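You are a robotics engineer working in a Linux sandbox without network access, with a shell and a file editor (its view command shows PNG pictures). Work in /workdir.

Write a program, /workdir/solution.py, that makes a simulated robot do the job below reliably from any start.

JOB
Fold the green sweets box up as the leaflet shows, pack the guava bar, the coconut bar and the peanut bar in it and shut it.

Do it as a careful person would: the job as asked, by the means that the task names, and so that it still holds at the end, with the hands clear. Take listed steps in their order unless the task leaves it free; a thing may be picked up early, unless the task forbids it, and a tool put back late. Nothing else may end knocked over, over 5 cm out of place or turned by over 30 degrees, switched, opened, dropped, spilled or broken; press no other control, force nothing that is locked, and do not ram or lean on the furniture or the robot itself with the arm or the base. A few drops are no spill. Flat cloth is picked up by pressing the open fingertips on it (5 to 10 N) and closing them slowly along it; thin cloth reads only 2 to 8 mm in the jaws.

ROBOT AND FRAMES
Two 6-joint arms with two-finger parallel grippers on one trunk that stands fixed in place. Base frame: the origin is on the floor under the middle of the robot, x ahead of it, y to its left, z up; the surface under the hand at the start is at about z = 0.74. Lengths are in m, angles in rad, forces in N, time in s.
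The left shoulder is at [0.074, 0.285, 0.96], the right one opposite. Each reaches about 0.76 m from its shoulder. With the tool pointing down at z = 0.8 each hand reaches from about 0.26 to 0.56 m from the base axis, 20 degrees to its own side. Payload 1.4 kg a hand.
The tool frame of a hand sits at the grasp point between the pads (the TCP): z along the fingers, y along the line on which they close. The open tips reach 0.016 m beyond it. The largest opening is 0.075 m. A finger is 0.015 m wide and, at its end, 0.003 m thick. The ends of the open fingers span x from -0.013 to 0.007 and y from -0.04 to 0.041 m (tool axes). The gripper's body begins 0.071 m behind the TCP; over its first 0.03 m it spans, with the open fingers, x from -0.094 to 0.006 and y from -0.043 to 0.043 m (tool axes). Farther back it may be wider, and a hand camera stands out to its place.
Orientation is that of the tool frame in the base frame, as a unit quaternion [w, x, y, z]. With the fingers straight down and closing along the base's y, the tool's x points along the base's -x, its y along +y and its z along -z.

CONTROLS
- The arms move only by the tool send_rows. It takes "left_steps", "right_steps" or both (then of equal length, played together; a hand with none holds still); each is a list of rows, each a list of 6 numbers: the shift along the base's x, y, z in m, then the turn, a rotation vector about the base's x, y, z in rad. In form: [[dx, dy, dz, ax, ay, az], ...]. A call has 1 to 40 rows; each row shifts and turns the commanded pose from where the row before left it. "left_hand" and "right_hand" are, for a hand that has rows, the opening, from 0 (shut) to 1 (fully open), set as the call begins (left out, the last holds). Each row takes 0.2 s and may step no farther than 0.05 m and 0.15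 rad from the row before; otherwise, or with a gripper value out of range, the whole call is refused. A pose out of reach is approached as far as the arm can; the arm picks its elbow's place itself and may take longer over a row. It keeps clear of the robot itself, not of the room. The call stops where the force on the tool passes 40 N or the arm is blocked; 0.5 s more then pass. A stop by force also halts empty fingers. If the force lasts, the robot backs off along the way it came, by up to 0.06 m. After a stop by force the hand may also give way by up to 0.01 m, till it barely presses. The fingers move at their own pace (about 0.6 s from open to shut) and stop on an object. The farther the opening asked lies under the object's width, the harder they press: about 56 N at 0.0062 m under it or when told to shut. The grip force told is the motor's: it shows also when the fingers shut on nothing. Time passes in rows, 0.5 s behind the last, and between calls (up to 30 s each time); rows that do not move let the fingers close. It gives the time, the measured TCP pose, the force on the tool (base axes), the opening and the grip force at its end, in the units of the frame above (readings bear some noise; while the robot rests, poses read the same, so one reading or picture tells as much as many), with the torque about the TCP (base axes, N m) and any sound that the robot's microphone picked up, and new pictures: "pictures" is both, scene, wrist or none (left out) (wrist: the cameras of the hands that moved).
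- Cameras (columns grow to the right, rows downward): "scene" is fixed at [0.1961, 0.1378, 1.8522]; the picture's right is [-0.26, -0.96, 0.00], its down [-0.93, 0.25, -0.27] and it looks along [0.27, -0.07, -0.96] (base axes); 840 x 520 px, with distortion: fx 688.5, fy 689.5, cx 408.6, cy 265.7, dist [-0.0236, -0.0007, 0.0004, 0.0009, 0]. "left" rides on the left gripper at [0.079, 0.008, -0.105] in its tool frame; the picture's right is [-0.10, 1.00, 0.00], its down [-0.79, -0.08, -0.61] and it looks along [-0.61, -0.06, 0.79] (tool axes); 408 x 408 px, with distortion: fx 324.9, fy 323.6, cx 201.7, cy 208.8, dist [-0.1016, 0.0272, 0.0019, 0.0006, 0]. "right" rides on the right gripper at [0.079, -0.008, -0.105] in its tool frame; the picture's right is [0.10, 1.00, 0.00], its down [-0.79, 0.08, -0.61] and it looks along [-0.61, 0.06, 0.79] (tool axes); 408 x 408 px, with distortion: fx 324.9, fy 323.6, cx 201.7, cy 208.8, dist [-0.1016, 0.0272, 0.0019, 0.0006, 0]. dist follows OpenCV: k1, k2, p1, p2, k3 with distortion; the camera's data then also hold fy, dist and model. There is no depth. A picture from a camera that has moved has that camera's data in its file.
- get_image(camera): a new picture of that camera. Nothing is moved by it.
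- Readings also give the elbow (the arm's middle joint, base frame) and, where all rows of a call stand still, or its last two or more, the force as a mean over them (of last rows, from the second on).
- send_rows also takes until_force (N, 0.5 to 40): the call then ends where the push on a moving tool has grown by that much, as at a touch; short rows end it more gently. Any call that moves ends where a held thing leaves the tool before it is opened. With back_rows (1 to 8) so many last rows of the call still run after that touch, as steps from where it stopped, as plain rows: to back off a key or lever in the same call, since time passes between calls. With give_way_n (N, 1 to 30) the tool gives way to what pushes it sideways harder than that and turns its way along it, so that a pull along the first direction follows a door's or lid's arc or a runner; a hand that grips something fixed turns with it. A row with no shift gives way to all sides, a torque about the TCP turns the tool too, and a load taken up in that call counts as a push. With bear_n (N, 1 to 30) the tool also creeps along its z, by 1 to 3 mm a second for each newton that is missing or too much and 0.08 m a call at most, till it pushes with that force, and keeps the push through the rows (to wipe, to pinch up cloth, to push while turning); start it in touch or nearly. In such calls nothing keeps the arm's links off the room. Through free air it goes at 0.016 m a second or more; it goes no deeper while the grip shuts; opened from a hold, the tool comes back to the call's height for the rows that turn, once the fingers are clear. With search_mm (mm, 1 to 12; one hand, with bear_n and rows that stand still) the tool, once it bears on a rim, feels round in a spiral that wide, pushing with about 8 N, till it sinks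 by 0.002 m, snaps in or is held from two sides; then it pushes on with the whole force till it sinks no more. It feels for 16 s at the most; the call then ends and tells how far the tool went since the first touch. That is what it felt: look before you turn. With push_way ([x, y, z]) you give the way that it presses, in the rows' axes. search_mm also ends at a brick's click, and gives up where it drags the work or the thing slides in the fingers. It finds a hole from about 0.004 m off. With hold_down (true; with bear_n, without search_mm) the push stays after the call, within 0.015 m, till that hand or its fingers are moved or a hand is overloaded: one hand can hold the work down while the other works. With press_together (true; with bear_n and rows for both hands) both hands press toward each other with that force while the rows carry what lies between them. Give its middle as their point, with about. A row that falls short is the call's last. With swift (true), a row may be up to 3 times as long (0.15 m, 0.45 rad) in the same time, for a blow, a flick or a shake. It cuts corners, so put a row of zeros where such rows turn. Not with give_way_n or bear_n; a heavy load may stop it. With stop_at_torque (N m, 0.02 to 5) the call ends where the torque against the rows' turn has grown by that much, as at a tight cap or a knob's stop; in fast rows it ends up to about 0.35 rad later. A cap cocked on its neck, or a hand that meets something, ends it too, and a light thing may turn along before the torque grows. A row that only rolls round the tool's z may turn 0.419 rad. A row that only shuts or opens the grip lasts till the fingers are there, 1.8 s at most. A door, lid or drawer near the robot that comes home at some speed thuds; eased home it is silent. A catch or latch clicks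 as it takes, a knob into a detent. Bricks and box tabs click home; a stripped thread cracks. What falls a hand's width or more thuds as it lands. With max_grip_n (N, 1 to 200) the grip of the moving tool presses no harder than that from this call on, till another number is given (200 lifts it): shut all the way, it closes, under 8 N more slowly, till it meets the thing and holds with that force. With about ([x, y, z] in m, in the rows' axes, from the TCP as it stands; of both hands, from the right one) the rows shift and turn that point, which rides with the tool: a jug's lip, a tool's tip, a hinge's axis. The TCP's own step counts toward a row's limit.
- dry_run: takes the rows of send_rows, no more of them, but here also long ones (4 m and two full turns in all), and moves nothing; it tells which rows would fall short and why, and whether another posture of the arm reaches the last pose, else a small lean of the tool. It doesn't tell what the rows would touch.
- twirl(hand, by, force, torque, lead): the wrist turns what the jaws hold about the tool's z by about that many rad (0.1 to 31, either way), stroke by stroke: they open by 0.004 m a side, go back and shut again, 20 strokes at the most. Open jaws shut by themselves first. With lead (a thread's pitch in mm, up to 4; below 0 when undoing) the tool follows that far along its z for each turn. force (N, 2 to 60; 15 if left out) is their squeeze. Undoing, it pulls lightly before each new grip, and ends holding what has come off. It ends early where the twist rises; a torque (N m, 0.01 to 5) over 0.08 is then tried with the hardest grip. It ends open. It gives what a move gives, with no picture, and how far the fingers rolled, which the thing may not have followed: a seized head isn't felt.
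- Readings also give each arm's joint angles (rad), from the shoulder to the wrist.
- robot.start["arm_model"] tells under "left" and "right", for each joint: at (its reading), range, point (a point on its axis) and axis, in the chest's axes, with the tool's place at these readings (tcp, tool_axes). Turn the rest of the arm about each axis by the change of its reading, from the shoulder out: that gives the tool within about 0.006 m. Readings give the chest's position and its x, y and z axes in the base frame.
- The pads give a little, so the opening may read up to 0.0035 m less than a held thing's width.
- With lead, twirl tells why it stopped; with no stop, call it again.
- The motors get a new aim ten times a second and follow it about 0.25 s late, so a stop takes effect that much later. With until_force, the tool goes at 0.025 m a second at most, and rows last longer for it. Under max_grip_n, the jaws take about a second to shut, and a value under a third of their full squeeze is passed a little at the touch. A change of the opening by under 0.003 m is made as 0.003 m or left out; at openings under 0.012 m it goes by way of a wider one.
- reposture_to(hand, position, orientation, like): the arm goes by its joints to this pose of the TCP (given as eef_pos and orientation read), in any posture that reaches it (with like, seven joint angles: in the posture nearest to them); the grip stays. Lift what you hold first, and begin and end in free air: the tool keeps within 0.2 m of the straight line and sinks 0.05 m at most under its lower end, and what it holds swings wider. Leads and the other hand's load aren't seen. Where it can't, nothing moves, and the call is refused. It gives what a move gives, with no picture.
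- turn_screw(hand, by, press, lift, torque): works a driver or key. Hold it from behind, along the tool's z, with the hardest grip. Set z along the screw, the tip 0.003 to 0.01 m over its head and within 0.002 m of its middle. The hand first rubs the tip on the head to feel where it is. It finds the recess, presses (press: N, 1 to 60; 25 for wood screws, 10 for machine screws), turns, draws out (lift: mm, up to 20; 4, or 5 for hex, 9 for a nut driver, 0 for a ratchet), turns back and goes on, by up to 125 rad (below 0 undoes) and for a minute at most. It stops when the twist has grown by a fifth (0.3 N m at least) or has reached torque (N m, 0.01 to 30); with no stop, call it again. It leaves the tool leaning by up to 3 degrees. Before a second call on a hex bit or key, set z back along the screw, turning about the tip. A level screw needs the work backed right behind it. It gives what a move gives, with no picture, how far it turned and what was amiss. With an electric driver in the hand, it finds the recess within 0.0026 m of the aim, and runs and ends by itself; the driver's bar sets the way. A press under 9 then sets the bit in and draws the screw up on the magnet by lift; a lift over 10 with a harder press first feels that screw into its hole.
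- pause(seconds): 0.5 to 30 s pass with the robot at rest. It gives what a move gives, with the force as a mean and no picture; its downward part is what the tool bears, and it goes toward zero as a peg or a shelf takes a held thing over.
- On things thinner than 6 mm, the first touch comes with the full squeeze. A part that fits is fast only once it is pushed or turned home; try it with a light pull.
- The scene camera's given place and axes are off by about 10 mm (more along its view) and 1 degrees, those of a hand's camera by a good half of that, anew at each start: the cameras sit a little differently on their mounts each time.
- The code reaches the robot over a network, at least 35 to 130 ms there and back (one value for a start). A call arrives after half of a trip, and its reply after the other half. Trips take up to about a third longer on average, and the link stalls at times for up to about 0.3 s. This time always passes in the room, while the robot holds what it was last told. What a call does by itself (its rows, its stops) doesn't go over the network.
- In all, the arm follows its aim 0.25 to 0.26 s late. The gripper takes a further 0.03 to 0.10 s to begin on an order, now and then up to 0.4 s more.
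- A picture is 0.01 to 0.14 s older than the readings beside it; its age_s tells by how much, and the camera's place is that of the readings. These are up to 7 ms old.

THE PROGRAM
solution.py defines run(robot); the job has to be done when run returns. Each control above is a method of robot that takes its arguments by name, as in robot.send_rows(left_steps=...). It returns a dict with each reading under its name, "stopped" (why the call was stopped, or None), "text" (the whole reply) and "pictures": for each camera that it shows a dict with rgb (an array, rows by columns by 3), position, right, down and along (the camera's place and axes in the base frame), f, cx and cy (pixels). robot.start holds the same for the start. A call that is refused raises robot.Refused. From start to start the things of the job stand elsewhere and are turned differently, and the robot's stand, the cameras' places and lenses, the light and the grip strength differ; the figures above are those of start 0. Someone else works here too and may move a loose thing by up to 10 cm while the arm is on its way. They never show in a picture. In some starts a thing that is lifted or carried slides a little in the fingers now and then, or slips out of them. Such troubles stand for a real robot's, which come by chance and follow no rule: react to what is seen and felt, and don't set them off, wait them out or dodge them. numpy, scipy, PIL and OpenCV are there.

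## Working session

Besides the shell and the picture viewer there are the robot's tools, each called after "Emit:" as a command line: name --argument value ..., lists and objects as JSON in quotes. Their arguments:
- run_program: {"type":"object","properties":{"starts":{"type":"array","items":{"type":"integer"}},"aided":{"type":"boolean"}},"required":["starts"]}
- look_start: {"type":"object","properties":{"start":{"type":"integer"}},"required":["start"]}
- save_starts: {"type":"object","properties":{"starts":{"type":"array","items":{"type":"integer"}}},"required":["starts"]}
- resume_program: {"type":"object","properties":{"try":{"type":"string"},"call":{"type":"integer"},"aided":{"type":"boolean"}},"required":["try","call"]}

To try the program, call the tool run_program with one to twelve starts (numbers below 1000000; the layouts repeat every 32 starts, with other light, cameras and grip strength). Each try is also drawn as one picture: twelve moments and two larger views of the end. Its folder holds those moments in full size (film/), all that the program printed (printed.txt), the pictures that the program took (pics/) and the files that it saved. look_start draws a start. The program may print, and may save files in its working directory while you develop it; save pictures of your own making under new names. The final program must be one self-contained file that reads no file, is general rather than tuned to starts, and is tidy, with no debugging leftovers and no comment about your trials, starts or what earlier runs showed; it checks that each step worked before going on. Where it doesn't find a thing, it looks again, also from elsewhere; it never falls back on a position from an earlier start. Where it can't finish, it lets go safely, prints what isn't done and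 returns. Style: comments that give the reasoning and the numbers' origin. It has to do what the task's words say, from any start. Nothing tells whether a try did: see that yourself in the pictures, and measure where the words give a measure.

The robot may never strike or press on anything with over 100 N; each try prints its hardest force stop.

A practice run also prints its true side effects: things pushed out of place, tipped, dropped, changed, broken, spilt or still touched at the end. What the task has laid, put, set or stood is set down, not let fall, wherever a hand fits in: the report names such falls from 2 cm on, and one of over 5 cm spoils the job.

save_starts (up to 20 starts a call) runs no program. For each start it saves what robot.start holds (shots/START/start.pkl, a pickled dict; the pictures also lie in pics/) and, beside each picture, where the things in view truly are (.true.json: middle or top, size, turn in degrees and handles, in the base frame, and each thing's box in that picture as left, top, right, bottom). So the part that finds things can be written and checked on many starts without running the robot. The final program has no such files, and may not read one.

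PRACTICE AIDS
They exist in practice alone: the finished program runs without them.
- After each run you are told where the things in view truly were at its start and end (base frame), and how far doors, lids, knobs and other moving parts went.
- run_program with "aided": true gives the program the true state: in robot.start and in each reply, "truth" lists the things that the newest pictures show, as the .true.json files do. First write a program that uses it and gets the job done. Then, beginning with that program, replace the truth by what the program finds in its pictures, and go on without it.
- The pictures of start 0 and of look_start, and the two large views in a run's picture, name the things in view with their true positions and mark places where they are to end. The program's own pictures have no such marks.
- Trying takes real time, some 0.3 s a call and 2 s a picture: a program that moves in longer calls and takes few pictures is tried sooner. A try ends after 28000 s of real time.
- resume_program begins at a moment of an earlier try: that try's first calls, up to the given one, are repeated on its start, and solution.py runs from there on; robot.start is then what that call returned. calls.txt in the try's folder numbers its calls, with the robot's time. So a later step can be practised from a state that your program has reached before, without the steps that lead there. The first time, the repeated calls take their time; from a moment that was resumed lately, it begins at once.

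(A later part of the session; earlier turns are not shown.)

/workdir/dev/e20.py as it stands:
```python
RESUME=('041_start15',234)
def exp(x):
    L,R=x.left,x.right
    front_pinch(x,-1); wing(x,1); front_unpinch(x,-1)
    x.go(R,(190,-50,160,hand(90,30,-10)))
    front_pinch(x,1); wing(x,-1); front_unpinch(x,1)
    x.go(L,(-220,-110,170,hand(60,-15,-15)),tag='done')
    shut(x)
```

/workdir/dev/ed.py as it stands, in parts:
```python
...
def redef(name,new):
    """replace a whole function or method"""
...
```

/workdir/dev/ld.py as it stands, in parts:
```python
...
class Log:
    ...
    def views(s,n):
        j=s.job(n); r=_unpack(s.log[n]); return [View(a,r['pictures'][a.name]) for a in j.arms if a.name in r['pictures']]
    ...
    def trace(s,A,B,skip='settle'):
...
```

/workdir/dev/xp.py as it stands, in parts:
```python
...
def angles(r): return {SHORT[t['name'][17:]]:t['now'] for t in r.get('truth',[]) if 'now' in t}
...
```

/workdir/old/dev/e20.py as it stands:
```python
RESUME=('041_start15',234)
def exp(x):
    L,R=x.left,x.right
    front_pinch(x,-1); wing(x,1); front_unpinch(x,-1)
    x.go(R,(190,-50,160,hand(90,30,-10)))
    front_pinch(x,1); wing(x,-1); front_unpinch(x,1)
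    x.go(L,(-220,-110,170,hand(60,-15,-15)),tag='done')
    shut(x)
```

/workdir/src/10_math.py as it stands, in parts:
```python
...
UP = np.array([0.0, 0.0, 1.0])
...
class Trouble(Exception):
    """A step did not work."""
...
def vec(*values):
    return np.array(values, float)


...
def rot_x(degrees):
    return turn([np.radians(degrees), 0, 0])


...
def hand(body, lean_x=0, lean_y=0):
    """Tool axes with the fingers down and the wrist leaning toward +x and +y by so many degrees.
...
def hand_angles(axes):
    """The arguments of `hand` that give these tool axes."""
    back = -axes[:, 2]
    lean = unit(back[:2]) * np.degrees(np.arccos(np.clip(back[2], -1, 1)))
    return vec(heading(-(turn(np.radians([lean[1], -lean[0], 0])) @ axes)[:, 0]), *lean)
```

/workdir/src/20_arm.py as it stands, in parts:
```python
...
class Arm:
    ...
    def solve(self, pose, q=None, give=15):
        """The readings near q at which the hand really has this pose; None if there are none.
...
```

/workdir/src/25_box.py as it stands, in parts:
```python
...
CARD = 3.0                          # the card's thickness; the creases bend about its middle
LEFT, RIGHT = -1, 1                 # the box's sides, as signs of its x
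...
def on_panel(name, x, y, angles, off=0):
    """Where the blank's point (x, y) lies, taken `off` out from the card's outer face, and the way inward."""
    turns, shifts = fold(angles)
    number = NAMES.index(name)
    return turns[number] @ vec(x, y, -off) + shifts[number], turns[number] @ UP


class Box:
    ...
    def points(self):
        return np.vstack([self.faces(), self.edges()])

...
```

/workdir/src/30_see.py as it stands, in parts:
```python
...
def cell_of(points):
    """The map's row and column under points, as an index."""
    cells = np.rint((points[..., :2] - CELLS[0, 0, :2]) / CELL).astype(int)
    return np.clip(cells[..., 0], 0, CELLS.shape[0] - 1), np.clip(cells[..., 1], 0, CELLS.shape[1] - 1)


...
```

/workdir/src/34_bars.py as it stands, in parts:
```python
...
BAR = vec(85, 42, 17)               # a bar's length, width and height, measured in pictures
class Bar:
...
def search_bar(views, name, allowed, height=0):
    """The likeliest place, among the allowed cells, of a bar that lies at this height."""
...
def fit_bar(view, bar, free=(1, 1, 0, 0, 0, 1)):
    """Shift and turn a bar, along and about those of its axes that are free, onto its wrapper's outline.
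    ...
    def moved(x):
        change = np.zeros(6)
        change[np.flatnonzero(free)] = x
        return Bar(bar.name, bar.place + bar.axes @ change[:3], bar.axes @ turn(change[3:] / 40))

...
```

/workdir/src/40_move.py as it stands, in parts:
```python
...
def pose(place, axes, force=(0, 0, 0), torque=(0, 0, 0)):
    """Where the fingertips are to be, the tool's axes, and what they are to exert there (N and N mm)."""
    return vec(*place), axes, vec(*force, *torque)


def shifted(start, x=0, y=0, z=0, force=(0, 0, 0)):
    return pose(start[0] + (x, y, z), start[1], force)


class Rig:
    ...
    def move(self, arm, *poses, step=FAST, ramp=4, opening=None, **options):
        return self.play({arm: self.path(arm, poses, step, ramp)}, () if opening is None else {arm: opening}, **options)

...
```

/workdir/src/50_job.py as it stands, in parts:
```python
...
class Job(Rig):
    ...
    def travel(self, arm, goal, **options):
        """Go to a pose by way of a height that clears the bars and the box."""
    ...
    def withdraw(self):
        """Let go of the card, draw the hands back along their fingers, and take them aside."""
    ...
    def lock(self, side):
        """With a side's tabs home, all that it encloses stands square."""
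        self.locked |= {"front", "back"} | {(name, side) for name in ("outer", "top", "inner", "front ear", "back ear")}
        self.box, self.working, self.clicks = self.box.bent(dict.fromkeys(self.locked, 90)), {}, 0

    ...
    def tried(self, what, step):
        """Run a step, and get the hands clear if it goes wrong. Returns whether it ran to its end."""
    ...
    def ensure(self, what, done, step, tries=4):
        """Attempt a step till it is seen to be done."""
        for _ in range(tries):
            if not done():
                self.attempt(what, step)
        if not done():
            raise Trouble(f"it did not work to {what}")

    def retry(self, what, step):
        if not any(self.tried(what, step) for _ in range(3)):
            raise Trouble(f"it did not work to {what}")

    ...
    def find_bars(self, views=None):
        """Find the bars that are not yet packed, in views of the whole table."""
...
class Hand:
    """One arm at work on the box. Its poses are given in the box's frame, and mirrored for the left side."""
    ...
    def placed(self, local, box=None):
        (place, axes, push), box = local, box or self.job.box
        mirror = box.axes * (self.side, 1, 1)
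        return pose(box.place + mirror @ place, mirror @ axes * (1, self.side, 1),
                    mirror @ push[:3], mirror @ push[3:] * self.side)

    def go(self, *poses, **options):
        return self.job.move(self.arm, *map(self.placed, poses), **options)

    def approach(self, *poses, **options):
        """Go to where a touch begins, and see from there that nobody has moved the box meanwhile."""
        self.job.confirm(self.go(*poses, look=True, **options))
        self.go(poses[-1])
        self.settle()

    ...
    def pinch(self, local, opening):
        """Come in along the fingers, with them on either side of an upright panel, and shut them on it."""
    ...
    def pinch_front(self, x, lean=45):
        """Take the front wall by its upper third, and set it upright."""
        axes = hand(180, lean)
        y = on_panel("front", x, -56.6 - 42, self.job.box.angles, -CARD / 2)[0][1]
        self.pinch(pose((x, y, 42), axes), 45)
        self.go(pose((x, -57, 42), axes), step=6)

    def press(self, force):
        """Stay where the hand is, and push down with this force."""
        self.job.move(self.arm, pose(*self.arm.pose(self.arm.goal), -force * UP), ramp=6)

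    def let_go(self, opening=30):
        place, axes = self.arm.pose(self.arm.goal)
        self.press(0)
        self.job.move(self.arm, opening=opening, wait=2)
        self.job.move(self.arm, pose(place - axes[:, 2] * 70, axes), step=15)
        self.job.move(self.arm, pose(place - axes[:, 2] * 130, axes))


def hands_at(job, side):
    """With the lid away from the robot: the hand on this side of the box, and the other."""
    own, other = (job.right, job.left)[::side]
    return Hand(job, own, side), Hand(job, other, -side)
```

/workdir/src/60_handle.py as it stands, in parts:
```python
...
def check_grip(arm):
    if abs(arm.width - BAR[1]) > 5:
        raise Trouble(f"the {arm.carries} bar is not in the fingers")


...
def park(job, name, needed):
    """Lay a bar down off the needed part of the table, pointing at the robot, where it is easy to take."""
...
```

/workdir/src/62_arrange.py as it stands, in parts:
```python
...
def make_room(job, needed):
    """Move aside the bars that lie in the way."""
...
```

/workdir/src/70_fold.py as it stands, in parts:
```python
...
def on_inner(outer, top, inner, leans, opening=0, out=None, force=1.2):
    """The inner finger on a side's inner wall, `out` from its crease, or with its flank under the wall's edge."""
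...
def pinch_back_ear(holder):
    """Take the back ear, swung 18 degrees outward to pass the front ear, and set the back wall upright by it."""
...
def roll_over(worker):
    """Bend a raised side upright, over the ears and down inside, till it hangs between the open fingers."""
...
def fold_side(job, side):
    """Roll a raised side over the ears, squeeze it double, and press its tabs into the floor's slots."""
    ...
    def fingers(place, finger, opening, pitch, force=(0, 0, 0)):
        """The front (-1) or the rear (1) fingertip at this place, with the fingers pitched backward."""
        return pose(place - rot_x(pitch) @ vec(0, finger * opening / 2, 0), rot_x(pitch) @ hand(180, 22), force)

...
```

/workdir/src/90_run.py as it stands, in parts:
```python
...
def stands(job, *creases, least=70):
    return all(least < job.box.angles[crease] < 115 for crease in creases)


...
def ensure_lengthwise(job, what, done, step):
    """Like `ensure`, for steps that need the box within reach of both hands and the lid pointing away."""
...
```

```bash
cd /workdir && dev/e <<'E'
redef('roll_over','''def roll_over(worker):
    """Bend a raised side upright, over the ears and down inside, till it hangs between the open fingers."""
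    outer, top, inner = (worker.job.box.angles[name, worker.side] for name in ("outer", "top", "inner"))

    def on_outer(angle, lean, off=2):
        place, axes = on_panel(("outer", RIGHT), 83.2 + 45, -8, {("outer", RIGHT): angle}, off)[0], hand(90, lean, -25)
        return pose(place - axes[:, 1] * np.sign(axes[0, 1]) * 29, axes)

    if top + inner < 60:
        low = hand(90, 48, -10)
        worker.approach(pose((255, -8, 110), low), pose((225, -8, 40), low), opening=0)
        worker.go(on_inner(12, 4, 4, (48, -10)), on_inner(25, 8, 8, (48, -12)), on_inner(40, 10, 8, (48, -15)),
                  on_inner(56, 10, 8, (42, -20)), step=14)
        # The fingers open: the outer one backs the outer wall while the inner one bends the rest over and down.
        worker.go(on_inner(60, 10, 8, (42, -20), 58), opening=58, step=12)
        worker.go(on_inner(78, 10, 8, (35, -25), 58), on_inner(90, 12, 8, (28, -30), 58, force=2),
                  on_inner(90, 38, 10, (18, -33), 58, force=3.5), step=12)
    else:
        # A side that has been rolled before is curled already, and only has to be set upright.
        first = max(25, outer - 25)
        worker.approach(shifted(on_outer(first, 45, 12), x=40, z=80), shifted(on_outer(first, 45, 12), x=20), opening=58)
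        worker.go(on_outer(first, 45), on_outer(75, 40), on_outer(90, 25), step=10)
    worker.go(on_inner(90, 62, 14, (8, -30), 58, 38, 3.5), on_inner(90, 66, 36, (4, -28), 58, 41, 3), step=9)
    worker.go(on_inner(90, 70, 55, (2, -28), 50, 45, 3), opening=50, step=8)
    worker.go(on_inner(90, 78, 64, (0, -28), 42, 50, 2), opening=42, step=8)
''')
redef('fold_side','''def seat_tabs(worker):
    """Squeeze the rolled side double, and stroke down it with a light grip, which draws the tabs into the slots."""
    job, astride = worker.job, hand(90, 0, -28)
    worker.go(pose((72, -3, 10), astride), opening=36, step=6)
    for height, squeeze in ((13, 8), (28, 12), (28, 6), (28, 15)):
        middle = pose((79, -3, height), astride)
        worker.go(middle, opening=0, max_grip_n=200, wait=4)
        if not 2 * CARD < worker.arm.width < 5 * CARD:
            raise Trouble("the side wall did not fold double")
        yield
        worker.go(max_grip_n=squeeze, wait=1)
        for force in (10, 15, 20, 25):
            if job.clicks < 2 and worker.arm.pose()[0][2] > 9:
                worker.go(shifted(middle, force=-force * UP), ramp=5, wait=1)
''') if 0 else None
redef('fold_side','''def fold_side(job, side):
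    """Roll a raised side over the ears, squeeze it double, and draw its two tabs into the floor's slots."""
    worker, holder = hands_at(job, side)
    job.working = {("outer", side): 55, ("top", side): 55, ("inner", side): 65}     # as it springs open if not fast
    if job.locked:
        holder.pinch_front(28)
    else:
        job.working |= {"back": 90, "front": 90, ("back ear", -side): 72}
        pinch_back_ear(holder)
    holder.press(12)
    roll_over(worker)

    def astride(x, z, force=0):
        return pose((x, -3, z), hand(90, 0, -28), -force * UP)

    worker.go(astride(72, 10), opening=36, step=6)
    for height, grip in ((12, 8), (28, 12), (28, 6), (28, 15)):
        worker.go(astride(79, height), opening=0, max_grip_n=200, wait=4)
        if not 2 * CARD < worker.arm.width < 5 * CARD:
            raise Trouble("the side wall did not fold double")
        holder.press(0)
        # With a light grip the fingers slide down the wall, and friction takes its inner half along.
        worker.go(opening=0, max_grip_n=grip, wait=2)
        for force in (10, 15, 20, 25):
            if job.clicks < 2 and worker.arm.pose()[0][2] > 8:
                worker.go(astride(79, height, force), ramp=5, wait=1)
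        worker.go(astride(79, height), ramp=8)
        if job.clicks >= 2:
            break
        worker.go(astride(79, 28), opening=15, max_grip_n=200, step=8)
    if not job.clicks:
        raise Trouble("the side wall's tabs did not click")
    job.lock(side)
    worker.go(opening=35, max_grip_n=200, wait=2)
    worker.go(shifted(astride(80, 90), y=-39), step=15)
    holder.let_go(24)
''')
rep('''    Returns the bar, how clearly its worst edge shows (0 to 1), and how many of its four edges are in view.
''','''    Returns the bar, and whether it shows there: at least two edges must, and all in view but one (shade may hide it).
''')
rep('''    return moved(x), min(edges, default=0), in_view.sum()''','''    return moved(x), sum(edges > 0.3) >= max(2, len(edges) - 1)''')
rep('''    bar, clear, edges = fit_bar(view, search_bar([view], name, near))''','''    bar, shows = fit_bar(view, search_bar([view], name, near))''')
rep('''    if clear < 0.3 or edges < 2 or length''','''    if not shows or length''')
rep('''                views = job.move(arm, grip(start, lean, height), *poses, step=20, look=True)
                check_grip(arm)
                return views[0]
''','''                job.move(arm, grip(start, lean, height), *poses, step=20)
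                return check_grip(arm)
''')
rep('''    views = job.move(arm, grip(beside, lean, over), step=20, look=True)
''','''    job.move(arm, grip(beside, lean, over), step=20)
    check_grip(arm)
''')
rep('''        def release(arm):
''','''        def lower(arm):
            place, axes = arm.pose(arm.goal)
            if arm.carries and abs(arm.width - BAR[1]) < 5:
                self.move(arm, pose((*place[:2], 8), axes), step=8)

        def release(arm):
''')
rep('''(release, draw_back, draw_back, self.rest''','''(lower, release, draw_back, draw_back, self.rest''')
rep('''Let go of the card, draw''','''Set down or let go what the hands hold, draw''')
redef('make_room','''def make_room(job, needed):
    """Move aside the bars that lie in the way."""
    def clear(job):
        try:
            if needed[cell_of(job.bars[name].points())].min() < 12:
                park(job, name, needed)
        except Trouble:
            job.withdraw()
            job.find_bars()
            raise

    for name in sorted(job.bars, key=lambda name: -abs(job.bars[name].place[1])):
        job.retry(f"move the {name} bar aside", clear)
''') if 0 else None
rep('''        for _ in range(4):
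            if needed[cell_of(job.bars[name].points())].min() < 12:
                if not job.tried(f"move the {name} bar aside", lambda job: park(job, name, needed)):
                    job.find_bars()
''','''        for tries_left in range(5, -1, -1):
            if needed[cell_of(job.bars[name].points())].min() > 12:
                break
            if not tries_left:
                raise Trouble(f"the {name} bar is in the way")
            if not job.tried(f"move the {name} bar aside", lambda job: park(job, name, needed)):
                job.find_bars()
''')
E
grep -n "fit_bar" src/*.py; sed -n 75,177p src/25_box.py
```

```text
src/34_bars.py:37:def fit_bar(view, bar, free=(1, 1, 0, 0, 0, 1)):
src/60_handle.py:31:    bar, shows = fit_bar(view, search_bar([view], name, near))
    for number, name in enumerate(NAMES):
        outline = PANELS[name][3]
        for a, b in zip(outline, np.roll(outline, -1, 0)):
            along = unit(b - a)
            for distance in np.arange(3, length(b - a) - 2, 4):
                point = a + along * distance
                beyond = panel_at(point + cross(along, UP) * 1.2)
                neighbour = NAMES[beyond] if beyond >= 0 else "air"
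                if neighbour == PANELS[name][0]:
                    found += [(point, along, number, False), (point, -along, number, False)]
                elif neighbour == "air" or PANELS[neighbour][0] != name:
                    found.append((point, along, number, True))
    return [np.array(column) for column in zip(*found)]


def face_points():
    """Points every 14 mm all over the blank, and their panels."""
    grid = np.mgrid[-210:211:14, -112:287:14, 0:1].reshape(3, -1).T + UP * CARD / 2
    return grid[panel_at(grid) >= 0], panel_at(grid)[panel_at(grid) >= 0]


EDGES = edge_points()
FACES = face_points()


def fold(angles):
    """For creases bent by these angles (degrees), the panels' turns and shifts from their flat places."""
    turns, shifts = [np.eye(3)], [np.zeros(3)]
    for name in CREASES:
        parent, crease, out, _ = PANELS[name]
        bend = turn(cross(out, UP) * np.radians(angles.get(name, 0)))
        turns.append(turns[NAMES.index(parent)] @ bend)
        shifts.append(shifts[NAMES.index(parent)] + turns[NAMES.index(parent)] @ crease - turns[-1] @ crease)
    return np.array(turns), np.array(shifts)


def on_panel(name, x, y, angles, off=0):
    """Where the blank's point (x, y) lies, taken `off` out from the card's outer face, and the way inward."""
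    turns, shifts = fold(angles)
    number = NAMES.index(name)
    return turns[number] @ vec(x, y, -off) + shifts[number], turns[number] @ UP


class Box:
    """Where the box lies and how its creases are bent."""

    def __init__(self, x, y, yaw, angles=()):
        self.place, self.axes = vec(x, y, 0), rot_z(yaw)
        self.angles = {name: 0.0 for name in CREASES} | dict(angles)

    @property
    def spot(self):
        return vec(*self.place[:2], heading(self.axes[:, 0]))

    def bent(self, angles):
        """A copy, lying level, with some creases bent otherwise."""
        return Box(*self.spot, self.angles | angles)

    def panels(self):
        """The panels' turns and shifts from the flat blank to the robot's frame."""
        turns, shifts = fold(self.angles)
        return self.axes @ turns, shifts @ self.axes.T + self.place

    def faces(self):
        turns, shifts = self.panels()
        return np.einsum("nij,nj->ni", turns[FACES[1]], FACES[0]) + shifts[FACES[1]]

    def edges(self):
        turns, shifts = self.panels()
        return np.einsum("nij,nj->ni", turns[EDGES[2]], EDGES[0]) + shifts[EDGES[2]]

    def points(self):
        return np.vstack([self.faces(), self.edges()])

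    def depths(self, eye, rays):
        """How far along each ray each panel lies; infinite where the ray passes it by."""
        turns, shifts = self.panels()
        eyes, ways = np.einsum("pji,pj->pi", turns, eye - shifts)[:, None], rays @ turns
        depth = (CARD / 2 - eyes[..., 2]) / (ways[..., 2] + 1e-9)
        hit = panel_at(eyes + ways * depth[..., None]) == np.arange(len(NAMES))[:, None]
        return np.where(hit & (depth > 0), depth, np.inf)

    def borders(self, eye):
        """Where green borders on something else as seen from `eye`: points, ways outward, panels.

        That is so along the box's outline, and along its cut edges, which are brown.
        """
        _, along, panel, cut = EDGES
        points, turns = self.edges(), self.panels()[0][panel]
        along, face = np.einsum("nij,nj->ni", turns, along), turns[..., 2]
        distance = length(points - eye)
        rays = (points - eye) / distance[:, None]
        facing = -(rays * face).sum(1)
        out = unit(cross(rays, along)) * np.where(cut, np.sign(facing), 1)[:, None]
        points = points + np.where(cut[:, None], face * np.sign(facing)[:, None], out) * CARD / 2
        depths = self.depths(eye, unit(points + out * 2 - eye))
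        depths[panel[cut], cut] = np.inf
        behind = depths.min(0) - distance
        shows_cut = cut & (-(rays * cross(along, face)).sum(1) * CARD > distance / 320)    # a pixel wide
        seen = np.where(np.isinf(behind), ~cut | (np.abs(facing) > 0.15), shows_cut & (behind > 6))
        return points[seen], out[seen], panel[seen]
```

Emit:
resume_program --try "053_start0" --call 251 --aided true

```text
start 0: the program ran to its end; ended at 1203 s after 312 calls; force stops 0; side effects: none; picture: runs/055_start0/film.png
truly, at the start (base frame, m): green sweets box middle [0.427, -0.183, 0.741], turned -154.0 degrees; guava bar middle [0.351, 0.144, 0.748], turned 18.0 degrees; green sweets box inside top [0.429, -0.187, 0.743], turned -154.0 degrees; coconut bar middle [0.343, -0.395, 0.748], turned 85.0 degrees; peanut bar middle [0.501, 0.091, 0.748], turned 39.0 degrees; green sweets box right front ear middle [0.295, -0.152, 0.741], turned to -0.0 degrees (shut 90.0, open 0.0); green sweets box right wall top middle [0.293, -0.25, 0.741], turned to 0.0 degrees (shut 90.0, open 0.0); green sweets box right outer wall middle [0.324, -0.234, 0.741], turned to -0.0 degrees (shut 90.0, open 0.0); green sweets box right inner wall middle [0.262, -0.265, 0.741], turned to 0.0 degrees (shut 90.0, open 0.0); green sweets box front wall middle [0.388, -0.105, 0.741], turned to 0.0 degrees (shut 90.0, open 0.0); green sweets box right back ear middle [0.372, -0.307, 0.741], turned to 0.0 degrees (shut 90.0, open 0.0); green sweets box left front ear middle [0.482, -0.059, 0.741], turned to -0.0 degrees (shut 90.0, open 0.0); green sweets box back wall middle [0.466, -0.262, 0.741], turned to -0.0 degrees (shut 90.0, open 0.0); green sweets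 box right lid wing middle [0.42, -0.382, 0.741], turned to 0.0 degrees (shut 90.0, open 0.0); green sweets box left outer wall middle [0.53, -0.132, 0.741], turned to -0.0 degrees (shut 90.0, open 0.0); green sweets box lid middle [0.505, -0.339, 0.741], turned to -0.0 degrees (shut 90.0, open 0.0)
truly, at the end (base frame, m): green sweets box middle [0.424, -0.024, 0.741], turned -93.0 degrees; guava bar middle [0.437, 0.006, 0.751], turned -3.0 degrees; green sweets box inside top [0.428, -0.024, 0.743], turned -93.0 degrees; coconut bar middle [0.431, -0.048, 0.751], turned 177.0 degrees; peanut bar middle [0.422, -0.022, 0.768], turned -6.0 degrees; green sweets box right wall top middle [0.421, -0.104, 0.805], turned to 80.9 degrees (shut 90.0, open 0.0); green sweets box right lid wing middle [0.417, -0.096, 0.817], turned to 89.5 degrees (shut 90.0, open 0.0); green sweets box right outer wall middle [0.42, -0.107, 0.773], turned to 89.6 degrees (shut 90.0, open 0.0); green sweets box right inner wall middle [0.421, -0.1, 0.775], turned to 98.4 degrees (shut 90.0, open 0.0); green sweets box tuck flap middle [0.363, -0.021, 0.875], turned to 17.3 degrees (shut 90.0, open 0.0); green sweets box left wall top middle [0.428, 0.056, 0.805], turned to 80.1 degrees (shut 90.0, open 0.0); green sweets box left lid wing middle [0.424, 0.049, 0.817], turned to 89.2 degrees (shut 90.0, open 0.0); green sweets box lid middle [0.434, -0.024, 0.836], turned to 54.5 degrees (shut 90.0, open 0.0); green sweets box left outer wall middle [0.428, 0.06, 0.773], turned to 89.6 degrees (shut 90.0, open 0.0); green sweets box left inner wall middle [0.428, 0.052, 0.775], turned to 99.2 degrees (shut 90.0, open 0.0)
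truly, parts that move: green sweets box right front ear turns from 90 (shut) to 0 (open) degrees: -0 at the start, -31.5 to 172 on the way, 89.5 at the end; green sweets box right wall top turns from 90 (shut) to 0 (open) degrees: 0 at the start, 0 to 99 on the way, 80.9 at the end; green sweets box right outer wall turns from 90 (shut) to 0 (open) degrees: -0 at the start, -0.2 to 90.4 on the way, 89.6 at the end; green sweets box right inner wall turns from 90 (shut) to 0 (open) degrees: 0 at the start, 0 to 109.7 on the way, 98.4 at the end; green sweets box front wall turns from 90 (shut) to 0 (open) degrees: 0 at the start, 0 to 89.8 on the way, 89.8 at the end; green sweets box right back ear turns from 90 (shut) to 0 (open) degrees: 0 at the start, -5.8 to 158.8 on the way, 89.5 at the end; green sweets box left front ear turns from 90 (shut) to 0 (open) degrees: -0 at the start, -30.9 to 172 on the way, 89.5 at the end; green sweets box back wall turns from 90 (shut) to 0 (open) degrees: -0 at the start, -0 to 91.2 on the way, 91.1 at the end
[(653.7, 653.7), ([0.3286, 0.1986, 0.9467], [0.3286, 0.1987, 0.9466])]
284 heard click, click
fold side wall 292 t718 420,-23,-91 d-1,-5,-1 F90 B90 T18 RFE90 RBE90 RO90 RT90!80 RI90!99 LFE98 LBE73
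raise side 315 t757 420,-29,-92 d-1,-6,-0 RT90!80 RI90!99 LBE87 LO31 LT9
354 heard click, click
fold side wall 362 t824 420,-29,-92 d-1,-5,-0 RT90!80 RI90!99 LFE90 LO90 LT90!80 LI90!99
(431/59) pack guava bar 381 t862 420,-28,-93 d-1,-4,-1 RT90!80 RI90!99 LT90!80 LI90!99
397 parked c 361,-366,0
(442/62) pack coconut b 417 t927 420,-29,-93 d-1,-5,-1 RT90!80 RI90!99 LT90!80 LI90!99
(444/57) pack peanut ba 435 t965 420,-28,-93 d-1,-4,-1 RT90!80 RI90!99 LT90!80 LI90!99
(443/59) fold wing in 465 t1014 420,-28,-93 d-1,-4,-0 RW90 RT90!81 RI90!99 LT90!80 LI90!99
fold wing in 497 t1067 422,-30,-93 d-1,-6,-0 RT90!81 RI90!98 LW89 LT90!80 LI90!99
shut lid 512 t1098 429,-31,-93 d1,-7,-1 L52 RT90!81 RI90!98 LT90!80 LI90!99
shut lid 527 t1130 427,-31,-93 d0,-7,-0 L58 RT90!81 RI90!98 LT90!80 LI90!99
shut lid 543 t1162 427,-30,-93 d-0,-5,-0 RT90!81 RI90!98 LT90!80 LI90!99
shut lid 557 t1192 424,-30,-93 d0,-6,-0 RT90!81 RI90!98 LT90!80 LI90!99
Stopped: it did not work to shut the lid. Not done: shut the box.
calls 563 t 1203.0
```

```bash
cd /workdir && dev/x <<'E'
L=Log('055'); L.trace(497,527)
print(L.job(498).box.angles)
E
grep -n "def lid\|def shut\|def tuck" -A32 dev/xp.py dev/e20.py | cut -c1-220 | head -60; tail -25 runs/045_start15/printed.txt | cut -c1-160
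```

```text
497 look:10 L -216,-100,198 g -216,-104,190 F -0,1,-0 w75 R 181,-75,195 g 181,-79,190 F -0,0,-1 w75 box 423,-24,-93,0,0  
498 shut_lid:19 R 111,95,262 g 110,94,260 F 1,-2,-0 w60  
499 shut_lid:19 R 110,97,261 g 110,94,260 F -1,3,1 w60  
500 settle:8 R 109,94,259 g 110,94,260 F -1,1,0 w60  
501 shut_lid:20 R -0,93,238 g 0,94,235 F 0,1,1 w60  
502 shut_lid:21 R -3,43,212 g -0,37,204 F 3,-3,-1 w60 L11 T28  
503 shut_lid:22 R -3,22,160 g -0,13,153 F 0,-1,4 w60 L35 T20  
504 shut_lid:23 R -5,4,148 g 0,1,136 F -1,-0,4 w44 L46 box 426,-24,-93,0,0  
505 shut_lid:24 R -5,-4,142 g 0,-3,133 F -2,1,4 w40 L50  
506 shut_lid:25 R -5,-24,113 g 0,-22,106 F -0,-1,2 w40 L70  
507 shut_lid:26 R -5,-32,91 g 0,-30,84 F -0,-1,1 w40 L84 box 429,-24,-93,0,0  
508 shut_lid:28 R -1,-41,81 g -0,-35,84 F 3,-3,2 w50 box 427,-24,-92,0,0  
509 shut_lid:29 R 1,-50,70 g -0,-47,67 F 2,-3,9 w60 L88 T16  
510 shut_lid:30 R -3,-45,94 g 0,-42,92 F -0,-0,-1 w60 L76  
511 shut_lid:31 R 36,-60,142 g 40,-60,140 F -3,2,0 w60 L52  
512 look:10 L -168,-96,195 g -169,-100,190 F -1,-2,-0 w75 R 179,-80,194 g 180,-79,190 F -1,1,0 w75  
513 shut_lid:19 R 110,92,263 g 110,94,260 F 1,-3,-1 w60  
514 shut_lid:19 R 109,94,263 g 110,94,260 F -1,1,1 w60  
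515 settle:8 R 110,93,259 g 110,94,260 F 1,-0,0 w60  
516 shut_lid:20 R -2,92,238 g 0,94,235 F -2,1,3 w60  
517 shut_lid:21 R -3,35,205 g -0,37,204 F 1,-5,-2 w60  
518 shut_lid:22 R 2,16,147 g -0,13,153 F 1,-1,1 w60  
519 shut_lid:23 R -0,8,136 g 0,1,136 F -1,3,1 w44  
520 shut_lid:24 R -2,-2,134 g 0,-3,133 F -1,1,-0 w40  
521 shut_lid:25 R -2,-20,112 g 0,-22,106 F -2,2,-0 w40 L70  
522 shut_lid:26 R -2,-28,91 g 0,-30,84 F 0,1,2 w40 L84  
523 shut_lid:28 R -1,-44,79 g -0,-35,84 F 2,-2,2 w50  
524 shut_lid:29 R 1,-51,70 g -0,-47,67 F 0,-2,10 w60 L88  
525 shut_lid:30 R -2,-45,93 g 0,-42,92 F 1,-1,-0 w60 L76  
526 shut_lid:31 R 37,-60,141 g 40,-60,140 F -2,2,0 w60 L58  
527 look:10 L -167,-91,195 g -169,-97,190 F -1,-1,-1 w75 R 174,-83,194 g 175,-83,190 F -0,-0,-1 w75  
{'front': np.float64(89.99999981829623), 'back': np.float64(90.00000000701138), 'lid': np.float64(-2.587130807904781), 'tuck': np.float64(15.045956600619402), ('front ear', 1): np.float64(90.0), ('back ear', 1): np.float64(90.0), ('wing', 1): np.float64(88.1204418011452), ('outer', 1): np.float64(89.99999995077647), ('top', 1): np.float64(89.99999999587452), ('inner', 1): np.float64(90.0), ('front ear', -1): np.float64(90.0), ('back ear', -1): np.float64(90.0), ('wing', -1): np.float64(86.48927406339541), ('outer', -1): np.float64(89.99999996972599), ('top', -1): np.float64(89.99999999648884), ('inner', -1): np.float64(90.0)}
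dev/xp.py:267:def lidtip(lid,W,beta,d=36,lx=22,off=1,f=0):
dev/xp.py-268-    A={'back':90,'lid':lid}; H=rot_x(beta)@hand(180,lx,0); ey=rot_x(beta)@vec(0,1,0)
dev/xp.py-269-    return (*(on_panel('lid',0,229.1-d,A,off)-ey*W/2),H,fold(A)['lid'][0]@UP*f)
dev/xp.py-270-def wing(x,s,W=58,end=13):
dev/xp.py-271-    a=side_of(x,s)[0]; at,sq=wing_keys(s)
dev/xp.py-272-    p=at(0,W,70,18,lid=-4,yaw=15); x.go(a,(s*175,0,130,p[3]),(s*165,p[1]-10,110,p[3]),at(0,W,44,14,lid=-4,yaw=15),opening=W,step=25); x.settle(a)
dev/xp.py-273-    x.go(a,at(0,W,44,lid=-2,yaw=15),at(20,W,44,f=1.5,lid=10,yaw=15),at(45,W,40,f=2,lid=11,yaw=10),step=10,tag='w45')
dev/xp.py-274-    x.go(a,at(70,W,37,f=2.5,lid=6,yaw=3),at(90,W,35,f=2.5,lid=0),at(110,W,35,f=2.5,lid=-3),at(125,W,36,f=2.5,lid=-4),step=10,tag='w125')
dev/xp.py-275-    x.go(a,sq(30),opening=30,step=10,wait=1)
dev/xp.py-276-    x.go(a,sq(end),opening=end,step=10,wait=4,tag='sq'); print(a.width,x.reply[a.name+'_grip_force'])
dev/xp.py-277-    x.go(a,sq(28),opening=28,step=10,wait=1)
dev/xp.py-278-    x.go(a,sq(28,10),sq(28,-20),step=8,tag='rel')
dev/xp.py-279-    x.go(a,(s*170,50,130,p[3]),(s*175,0,130,p[3]),tag='away')
dev/xp.py-280-H0=hand(180,45,0)
dev/xp.py-281-def front_pinch(x,s,X_=10,F=12):
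dev/xp.py-282-    a=side_of(x,s)[0]
dev/xp.py-283-    x.go(a,M(s,X_+120,-62,135,H0),M(s,X_+50,-60,92,H0),opening=45); x.go(a,M(s,X_,-58,42,H0),step=15); x.settle(a)
dev/xp.py-284-    x.go(a,M(s,X_,-57,42,H0),opening=0,wait=3); x.go(a,M(s,X_,-57,42,H0,(0,0,-F)),tag='pinch'); x.upd(x.reply)
dev/xp.py-285-def front_unpinch(x,s,X_=10):
dev/xp.py-286-    a=side_of(x,s)[0]
dev/xp.py-287-    x.go(a,M(s,X_,-57,42,H0),ramp=7); x.go(a,M(s,X_,-57,42,H0),opening=30,wait=2); x.go(a,M(s,X_+50,-60,92,H0),M(s,X_+120,-62,135,H0),M(s,200,-60,160,hand(120,25,-10)),tag='free'); x.upd(x.reply)
dev/xp.py-288-
dev/xp.py:289:def shut(x,s=1):
dev/xp.py-290-    a=side_of(x,s)[0]
dev/xp.py-291-    def v(l,T,W,b,r=38,f=0,dz=0):
dev/xp.py-292-        p=vee(l,T,W,b,r); A={'back':90,'lid':l,'tuck':T}
dev/xp.py-293-        return M(s,p[0],p[1],p[2]+dz,p[3],fold(A)['tuck'][0]@UP*f)
dev/xp.py-294-    p=v(0,40,60,15,40,dz=25)
dev/xp.py-295-    x.go(a,(s*170,0,200,p[3]),(s*120,p[1],p[2],p[3]),p,opening=60,step=25); x.settle(a)
dev/xp.py-296-    x.go(a,v(0,45,60,12,40),v(8,65,60,10,40,2),step=8,tag='t65')
dev/xp.py-297-    x.go(a,v(15,82,60,8,38,3),v(22,98,60,5,36,3),step=8,tag='t98')
dev/xp.py-298-    x.go(a,v(30,113,44,5,34,2),opening=44,step=8,tag='t113')
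dev/xp.py-299-    x.go(a,v(32,113,40,5,34),opening=40,step=8,tag='vee'); print(a.width,x.reply[a.name+'_grip_force'])
dev/xp.py-300-    x.go(a,v(42,113,40,11,34),v(52,113,40,20,34),step=8,tag='l52')
dev/xp.py-301-    x.go(a,v(60,113,40,27,34),v(67,113,40,33,34),step=6,tag='l67')
dev/xp.py-302-    def t(l,W,b,f=2): return M(s,*lidtip(l,W,b,f=f))
dev/xp.py-303-    x.go(a,t(69,50,20),opening=50,step=6,tag='open')
dev/xp.py-304-    x.go(a,t(78,60,8),opening=60,step=6,tag='l78')
dev/xp.py-305-    x.go(a,t(90,60,0),t(90,60,0,8),step=6,tag='home')
dev/xp.py-306-    x.go(a,t(90,60,0,0),t(84,60,0,0),t(70,60,0,0),step=4,tag='up')
dev/xp.py-307-    x.go(a,(s*40,-60,140,p[3]),(s*200,-60,160,hand(90+s*30,s*15,-15)),tag='away')
dev/xp.py-308-    x.take(x.robot.pause(seconds=10)); x.take(x.robot.send_rows(left_steps=[[0]*6],right_steps=[[0]*6],pictures='both')); x.say('end')
252 away 175,-2,128 g 175,-0,130 F 1,4,-2 B90 F90 LI97 LO90 LT82 RI87 RO90 RT93 RW88 
255 free -200,-61,162 g -200,-60,160 F -0,-1,-1 B90 LI97 LO90 LT82 RI87 RO90 RT93 RW88 T45 
263 pinch 15,-58,38 g 10,-57,42 F -1,-1,14 B90 F90 LI97 LO90 LT82 RI87 RO90 RT93 RW88 T45 BOX -0 -2 -0 y-1 t0
267 w45 -101,50,108 g -99,51,111 F -3,4,-2 B91 F91 L7 LI97 LO90 LT82 LW40 RFE90 RI87 RO90 RT93 RW88 BOX 0 0 1 y1 t0
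268 w125 -55,60,120 g -55,57,118 F -3,-3,0 B90 F90 L-3 LBE90 LI97 LO90 LT82 LW126 RI87 RO90 RT93 T45 BOX 0 0 -0 y1 t0
270 sq -36,55,114 g -32,55,116 F -0,-4,1 B90 F90 L-3 LBE90 LI97 LO90 LT82 LW166 RI87 RO90 RT93 T45 BOX 0 0 -0 y1 t0
0.0128 0.3
272 rel -91,46,114 g -92,48,116 F 1,2,-1 B90 F90 LI97 LO90 LT82 LW89 RBE90 RFE90 RI87 RO90 RT93 BOX -0 -1 -0 y1 t0
273 away -175,1,131 g -175,-0,130 F -0,3,0 B90 F90 LI97 LO90 LT82 LW89 RI87 RO90 RT93 RW88 T45 BOX 0 0 -0 y1 t0
276 free 201,-60,158 g 200,-60,160 F -1,-2,-1 B90 F90 LI97 LO90 LT82 LW89 RI87 RO90 RT92 RW88 T45 BOX 0 0 -0 y1 t0
277 done -221,-111,172 g -220,-110,170 F 1,1,1 F90 LI97 LO90 LT82 LW89 RI87 RO90 RT92 RW88 T45 
281 t65 1,30,189 g -0,33,192 F -2,4,2 B91 F90 L10 LO90 LT82 LW89 RI87 RO90 RT92 RW88 T68 
282 t98 2,21,156 g -0,13,153 F -0,-0,4 B91 F90 L17 LO90 LT82 LW89 RI87 RO90 RT92 RW88 T105 
283 t113 -0,12,146 g 0,1,136 F -1,2,2 B91 F90 L16 LI97 LT82 LW89 RI87 RO90 RT92 RW88 T117 
284 vee -1,8,144 g -0,-3,133 F 1,4,2 B91 F90 L17 LI97 LT82 LW89 RI87 RO90 RT92 RW88 T117 
0.0402 3.1
stopped: stopped in row 3 (right hand): the held thing left the tool; the commanded pose is now the measured one []
285 l52 -0,3,141 g -0,3,141 F 1,-0,2 B91 F90 L22 LI97 LT82 LW89 RI87 RO90 RT92 RW88 T118 
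286 l67 -3,-22,100 g 0,-30,84 F -0,1,2 F90 L52 LFE90 LI97 LT82 LW89 RI87 RO90 RT92 RW88 T124 
287 open -2,-31,90 g -0,-35,84 F 2,-2,4 B91 F89 L62 LFE90 LT82 LW89 RI87 RO90 RT92 RW88 T105 
288 l78 -3,-40,79 g -0,-45,78 F -0,-1,2 B91 F89 L75 LO90 LT82 LW89 RI87 RO90 RT92 RW89 T101 
289 home -1,-42,64 g -0,-47,67 F 0,-2,6 F89 L91 LFE90 LI97 LT82 LW89 RI87 RO90 RT92 RW89 T88 
290 up -1,-44,89 g 0,-42,92 F 0,-1,-1 F89 L91 LI97 LO90 LT82 LW89 RI87 RO90 RT92 RW89 T88 
291 away 199,-61,161 g 200,-60,160 F -1,-3,-2 F89 L91 LI97 LO90 LT82 LW89 RI87 RO90 RT92 RW89 T88 
293 end B91 F89 L91 LI97 LO90 LT82 LW89 RI87 RO90 RT92 RW89 T88 
```

```bash
cd /workdir && grep -n "def hand\b" -A16 src/10_math.py; grep -n "def hand(" -A22 src/10_math.py; dev/x <<'E'
L=Log('055'); j=L.job(497,True); w=Hand(j,j.right)
for body,lean in ((180,22),(180,0),(180,35),(0,-22),(0,0)):
  for tot in (17,40,60,75,90):
    p=pose(on_panel("tuck", 0, 229.1 + 32, {"back": 90, "lid": 0, "tuck": tot}, -CARD/2)[0], rot_x(tot) @ hand(body, lean))
    out=[]
    for back in (0,70,130):
        g=w.placed(pose(p[0]-p[1][:,2]*back,p[1])); q=j.right.solve(g[:2]); out.append(None if q is None else np.degrees(q).round())
    print(body,lean,tot,hand_angles(g[1]).round(),out[0],out[2], (g[0]+g[1]@j.right.bracket[0]).round())
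E
```

```text
65:def hand(body, lean_x=0, lean_y=0):
66-    """Tool axes with the fingers down and the wrist leaning toward +x and +y by so many degrees.
67-
68-    Each finger is a fin with one straight edge. Its slanted edge and the gripper's body point toward
69-    the heading `body`; the camera is on the other side and looks that way.
70-    """
71-    return turn(np.radians([-lean_y, lean_x, 0])) @ rot_z(body) @ DOWN
72-
73-
74-def hand_angles(axes):
75-    """The arguments of `hand` that give these tool axes."""
76-    back = -axes[:, 2]
77-    lean = unit(back[:2]) * np.degrees(np.arccos(np.clip(back[2], -1, 1)))
78-    return vec(heading(-(turn(np.radians([lean[1], -lean[0], 0])) @ axes)[:, 0]), *lean)
79-
80-
65:def hand(body, lean_x=0, lean_y=0):
66-    """Tool axes with the fingers down and the wrist leaning toward +x and +y by so many degrees.
67-
68-    Each finger is a fin with one straight edge. Its slanted edge and the gripper's body point toward
69-    the heading `body`; the camera is on the other side and looks that way.
70-    """
71-    return turn(np.radians([-lean_y, lean_x, 0])) @ rot_z(body) @ DOWN
72-
73-
74-def hand_angles(axes):
75-    """The arguments of `hand` that give these tool axes."""
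76-    back = -axes[:, 2]
77-    lean = unit(back[:2]) * np.degrees(np.arccos(np.clip(back[2], -1, 1)))
78-    return vec(heading(-(turn(np.radians([lean[1], -lean[0], 0])) @ axes)[:, 0]), *lean)
79-
80-
180 22 17 [ 90. -17. -21.] [ 35.  28.  76.  47.  83. -50.] [ 33.  19.  63.  71.  82. -52.] [ 407. -197.  400.]
180 22 40 [ 95. -39. -22.] [ 42.  14. 109.  12. 100. -53.] [ 47.  -8. 110.  33. 102. -50.] [ 324. -192.  358.]
180 22 60 [ 99. -58. -23.] [ 48.  13. 129. -24. 113. -61.] [ 60. -16. 141.  -2. 124. -54.] [ 270. -188.  297.]
180 22 75 [104. -72. -25.] [ 51.  23. 139. -57. 121. -72.] [ 68.  -4. 159. -46. 137. -66.] [ 245. -187.  241.]
180 22 90 [109. -85. -29.] [ 53.  37. 140. -84. 124. -84.] [ 71.  23. 162. -84. 144. -76.] [ 235. -186.  181.]
180 0 17 [ 87. -17.   1.] [ 42.  48.  43.  75. 102. -43.] [ 46.  36.  37.  84. 104. -42.] [ 398. -108.  446.]
180 0 40 [ 87. -40.   2.] [ 49.  29.  86.  36. 121. -42.] [ 59.  19.  76.  62. 125. -32.] [ 298. -102.  395.]
180 0 60 [ 87. -60.   4.] [ 54.  25. 108.   2. 137. -49.] [ 70.  12. 107.  33. 146. -28.] [234. -98. 321.]
180 0 75 [ 87. -75.   4.] [ 57.  30. 121. -34. 147. -62.] [ 76.  17. 123.   1. 162. -35.] [204. -96. 254.]
180 0 90 [ 87. -90.   5.] [ 58.  46. 124. -81. 151. -86.] [ 77.  41. 136. -84. 171. -83.] [192. -96. 181.]
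180 35 17 [ 92. -17. -35.] [ 30.  22.  89.  34.  70. -52.] [ 23.   9.  81.  57.  66. -59.] [ 417. -239.  359.]
180 35 40 [100. -37. -36.] [ 37.  10. 118.   0.  84. -57.] [ 34. -17. 123.  22.  82. -59.] [ 349. -234.  325.]
180 35 60 [107. -54. -38.] [ 42.  10. 137. -34.  96. -66.] [ 46. -27. 153. -12.  99. -64.] [ 304. -232.  276.]
180 35 75 [114. -66. -42.] [ 45.  21. 145. -65. 102. -75.] [ 53. -12. 171. -57. 110. -73.] [ 284. -231.  230.]
180 35 90 [122. -77. -47.] [ 46.  32. 146. -84. 105. -84.] [ 61.  15. 171. -84. 126. -78.] [ 275. -230.  181.]
0 -22 17 [-97. -15.  23.] None None [414. 139. 396.]
0 -22 40 [-101.  -36.   26.] None None [333. 143. 349.]
0 -22 60 [-106.  -55.   30.] None None [283. 146. 285.]
0 -22 75 [-110.  -68.   33.] [ 56.  29. 129. -42. 166. 114.] None [261. 148. 228.]
0 -22 90 [-115.  -81.   39.] [ 57.  45. 128. -84. 172.  94.] None [255. 148. 167.]
0 0 17 [-93. -17.   1.] [ 31.  30.  73.  60.  95. 114.] None [395.  52. 442.]
0 0 40 [-93. -40.   2.] [ 38.  12. 111.  18. 111. 114.] None [297.  57. 386.]
0 0 60 [-93. -60.   4.] [ 45.  11. 133. -20. 129. 114.] None [236.  61. 309.]
0 0 75 [-93. -75.   4.] [ 49.  20. 140. -48. 140. 112.] [ 71.   4. 156. -47. 158. 114.] [210.  63. 240.]
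0 0 90 [-93. -90.   5.] [ 50.  36. 143. -84. 144.  98.] [ 74.  30. 156. -84. 168. 107.] [202.  63. 167.]
```

```bash
cd /workdir && dev/e <<'E'
redef('shut_lid','''def bend_tuck(job):
    """Take the tuck flap by its end and turn it about its crease. A mere push would bend the lid instead."""
    worker, now = Hand(job, job.right), job.box.angles
    job.working = {"lid": 0, "tuck": 50}

    def on_tuck(lid, tuck, force=0):
        place = on_panel("tuck", 0, 229.1 + 32, {"back": 90, "lid": lid, "tuck": tuck}, -CARD / 2)[0]
        return pose(place, rot_x(lid + tuck) @ hand(180, 30), -force * UP)

    worker.pinch(on_tuck(now["lid"], now["tuck"]), 55)
    keys = np.linspace((now["lid"], now["tuck"]), (-3, 78), 6)[1:]
    worker.go(*(on_tuck(lid, tuck, 1.5) for lid, tuck in keys), step=8, wait=5)
    worker.go(on_tuck(0, 55), step=8)
    worker.let_go(45)


def shut_lid(job):
    """Hold the tuck flap far bent between the fingers while the lid swings over, and press the lid home."""
    worker, now = Hand(job, job.right), job.box.angles
    job.working = {"lid": 90, "tuck": 88}

    def fingers(place, finger, opening, pitch, force):
        """The front (-1) or the rear (1) fingertip at this place, with the fingers pitched backward."""
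        return pose(place - rot_x(pitch) @ vec(0, finger * opening / 2, 0), rot_x(pitch) @ hand(180, 22), force)

    def on_tuck(lid, tuck, opening, out=34, force=0, off=1):
        place, inward = on_panel("tuck", 0, 229.1 + out, {"back": 90, "lid": lid, "tuck": tuck}, off)
        return fingers(place, -1, opening, np.interp(lid, (0, 22, 32, 42, 67), (12, 5, 5, 11, 33)), inward * force)

    def on_lid(lid, opening, pitch, force=2):
        place, inward = on_panel("lid", 0, 193, {"back": 90, "lid": lid}, 1)
        return fingers(place, 1, opening, pitch, inward * force)

    if now["lid"] < 72:
        over = shifted(on_tuck(now["lid"], now["tuck"], 60, 40, off=10), z=20)
        job.travel(worker.arm, worker.placed(shifted(over, x=100, z=25)), opening=60)
        worker.approach(over, step=25)
        bending = ((8, 65, 40, 2), (15, 82, 38, 3), (22, 98, 36, 3))
        worker.go(on_tuck(now["lid"], now["tuck"], 60, 40),
                  *(on_tuck(lid, tuck, 60, out, force) for lid, tuck, out, force in bending
                    if lid > now["lid"] and tuck > now["tuck"]), step=8)
        first = max(30, now["lid"] - 5)
        worker.go(on_tuck(first, 113, 44, force=2), opening=44, step=8)
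        worker.go(on_tuck(first + 2, 113, 40), opening=40, step=8)
        worker.go(*(on_tuck(lid, 113, 40) for lid in np.linspace(first + 2, 67, 5)[1:]), step=7)
        # The flap's edge is now behind the front wall.
        worker.go(on_lid(69, 50, 20), opening=50, step=6)
    else:
        job.travel(worker.arm, worker.placed(on_lid(55, 60, 8, 0)), opening=60)
    worker.go(on_lid(78, 60, 8), on_lid(90, 60, 0), on_lid(90, 60, 0, 8), opening=60, step=6)
    worker.go(*(on_lid(lid, 60, 0, 0) for lid in (90, 84, 70)), step=4)
    worker.go(pose((40, -60, 140), hand(180, 22)))
''')
rep('''    ensure_lengthwise(job, "shut the lid", lambda: stands(job, "lid", "tuck", least=83), shut_lid)
''','''    ensure_lengthwise(job, "shut the lid", lambda: stands(job, "lid", "tuck", least=83),
                      lambda job: shut_lid(job) if job.box.angles["tuck"] > 36 else bend_tuck(job), tries=7)
''')
rep('''def ensure_lengthwise(job, what, done, step):''','''def ensure_lengthwise(job, what, done, step, tries=4):''')
rep('''    job.ensure(what, done, in_place)''','''    job.ensure(what, done, in_place, tries)''')
E
```

```text
(no output)
```

Emit:
resume_program --try "055_start0" --call 497 --aided true

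```text
start 0: the program crashed; ended at 1067 s after 0 calls; force stops 0; side effects: none; picture: runs/056_start0/film.png
truly, at the start (base frame, m): green sweets box middle [0.427, -0.183, 0.741], turned -154.0 degrees; guava bar middle [0.351, 0.144, 0.748], turned 18.0 degrees; green sweets box inside top [0.429, -0.187, 0.743], turned -154.0 degrees; coconut bar middle [0.343, -0.395, 0.748], turned 85.0 degrees; peanut bar middle [0.501, 0.091, 0.748], turned 39.0 degrees; green sweets box right front ear middle [0.295, -0.152, 0.741], turned to -0.0 degrees (shut 90.0, open 0.0); green sweets box right wall top middle [0.293, -0.25, 0.741], turned to 0.0 degrees (shut 90.0, open 0.0); green sweets box right outer wall middle [0.324, -0.234, 0.741], turned to -0.0 degrees (shut 90.0, open 0.0); green sweets box right inner wall middle [0.262, -0.265, 0.741], turned to 0.0 degrees (shut 90.0, open 0.0); green sweets box front wall middle [0.388, -0.105, 0.741], turned to 0.0 degrees (shut 90.0, open 0.0); green sweets box right back ear middle [0.372, -0.307, 0.741], turned to 0.0 degrees (shut 90.0, open 0.0); green sweets box left front ear middle [0.482, -0.059, 0.741], turned to -0.0 degrees (shut 90.0, open 0.0); green sweets box back wall middle [0.466, -0.262, 0.741], turned to -0.0 degrees (shut 90.0, open 0.0); green sweets box right lid wing middle [0.42, -0.382, 0.741], turned to 0.0 degrees (shut 90.0, open 0.0); green sweets box left outer wall middle [0.53, -0.132, 0.741], turned to -0.0 degrees (shut 90.0, open 0.0); green sweets box lid middle [0.505, -0.339, 0.741], turned to -0.0 degrees (shut 90.0, open 0.0)
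truly, at the end (base frame, m): green sweets box middle [0.422, -0.022, 0.741], turned -93.0 degrees; guava bar middle [0.435, 0.004, 0.751], turned -3.0 degrees; green sweets box inside top [0.426, -0.022, 0.743], turned -93.0 degrees; coconut bar middle [0.429, -0.049, 0.751], turned 177.0 degrees; peanut bar middle [0.421, -0.02, 0.768], turned -1.0 degrees; green sweets box right lid wing middle [0.454, -0.095, 0.861], turned to 89.4 degrees (shut 90.0, open 0.0); green sweets box right wall top middle [0.418, -0.102, 0.805], turned to 80.6 degrees (shut 90.0, open 0.0); green sweets box right outer wall middle [0.418, -0.105, 0.773], turned to 89.6 degrees (shut 90.0, open 0.0); green sweets box right inner wall middle [0.418, -0.098, 0.775], turned to 98.6 degrees (shut 90.0, open 0.0); green sweets box left lid wing middle [0.462, 0.049, 0.861], turned to 89.7 degrees (shut 90.0, open 0.0); green sweets box left wall top middle [0.426, 0.059, 0.805], turned to 80.3 degrees (shut 90.0, open 0.0); green sweets box tuck flap middle [0.476, -0.024, 0.941], turned to 15.5 degrees (shut 90.0, open 0.0); green sweets box left outer wall middle [0.426, 0.062, 0.773], turned to 89.6 degrees (shut 90.0, open 0.0); green sweets box lid middle [0.481, -0.024, 0.859], turned to -1.4 degrees (shut 90.0, open 0.0); green sweets box left inner wall middle [0.426, 0.055, 0.775], turned to 99.0 degrees (shut 90.0, open 0.0); green sweets box front wall middle [0.366, -0.019, 0.773], turned to 89.8 degrees (shut 90.0, open 0.0)
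truly, parts that move: green sweets box right front ear turns from 90 (shut) to 0 (open) degrees: -0 at the start, -0 to 97.6 on the way, 89.5 at the end; green sweets box right wall top turns from 90 (shut) to 0 (open) degrees: 0 at the start, 0 to 99 on the way, 80.6 at the end; green sweets box right outer wall turns from 90 (shut) to 0 (open) degrees: -0 at the start, -0 to 90.4 on the way, 89.6 at the end; green sweets box right inner wall turns from 90 (shut) to 0 (open) degrees: 0 at the start, 0 to 109.7 on the way, 98.6 at the end; green sweets box front wall turns from 90 (shut) to 0 (open) degrees: 0 at the start, 0 to 89.9 on the way, 89.8 at the end; green sweets box right back ear turns from 90 (shut) to 0 (open) degrees: 0 at the start, 0 to 90.1 on the way, 89.5 at the end; green sweets box left front ear turns from 90 (shut) to 0 (open) degrees: -0 at the start, -0 to 102.9 on the way, 89.5 at the end; green sweets box back wall turns from 90 (shut) to 0 (open) degrees: -0 at the start, -0 to 90.3 on the way, 89.4 at the end
Traceback (most recent call last):
  File "solution.py", line 1908, in run
    assert old,[robot.start[q] for q in ('t','left_eef_pos','right_eef_pos')]
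           ^^^
AssertionError: [1067.3, [0.3278, 0.1992, 0.9519], [0.3299, -0.2002, 0.9488]]
```

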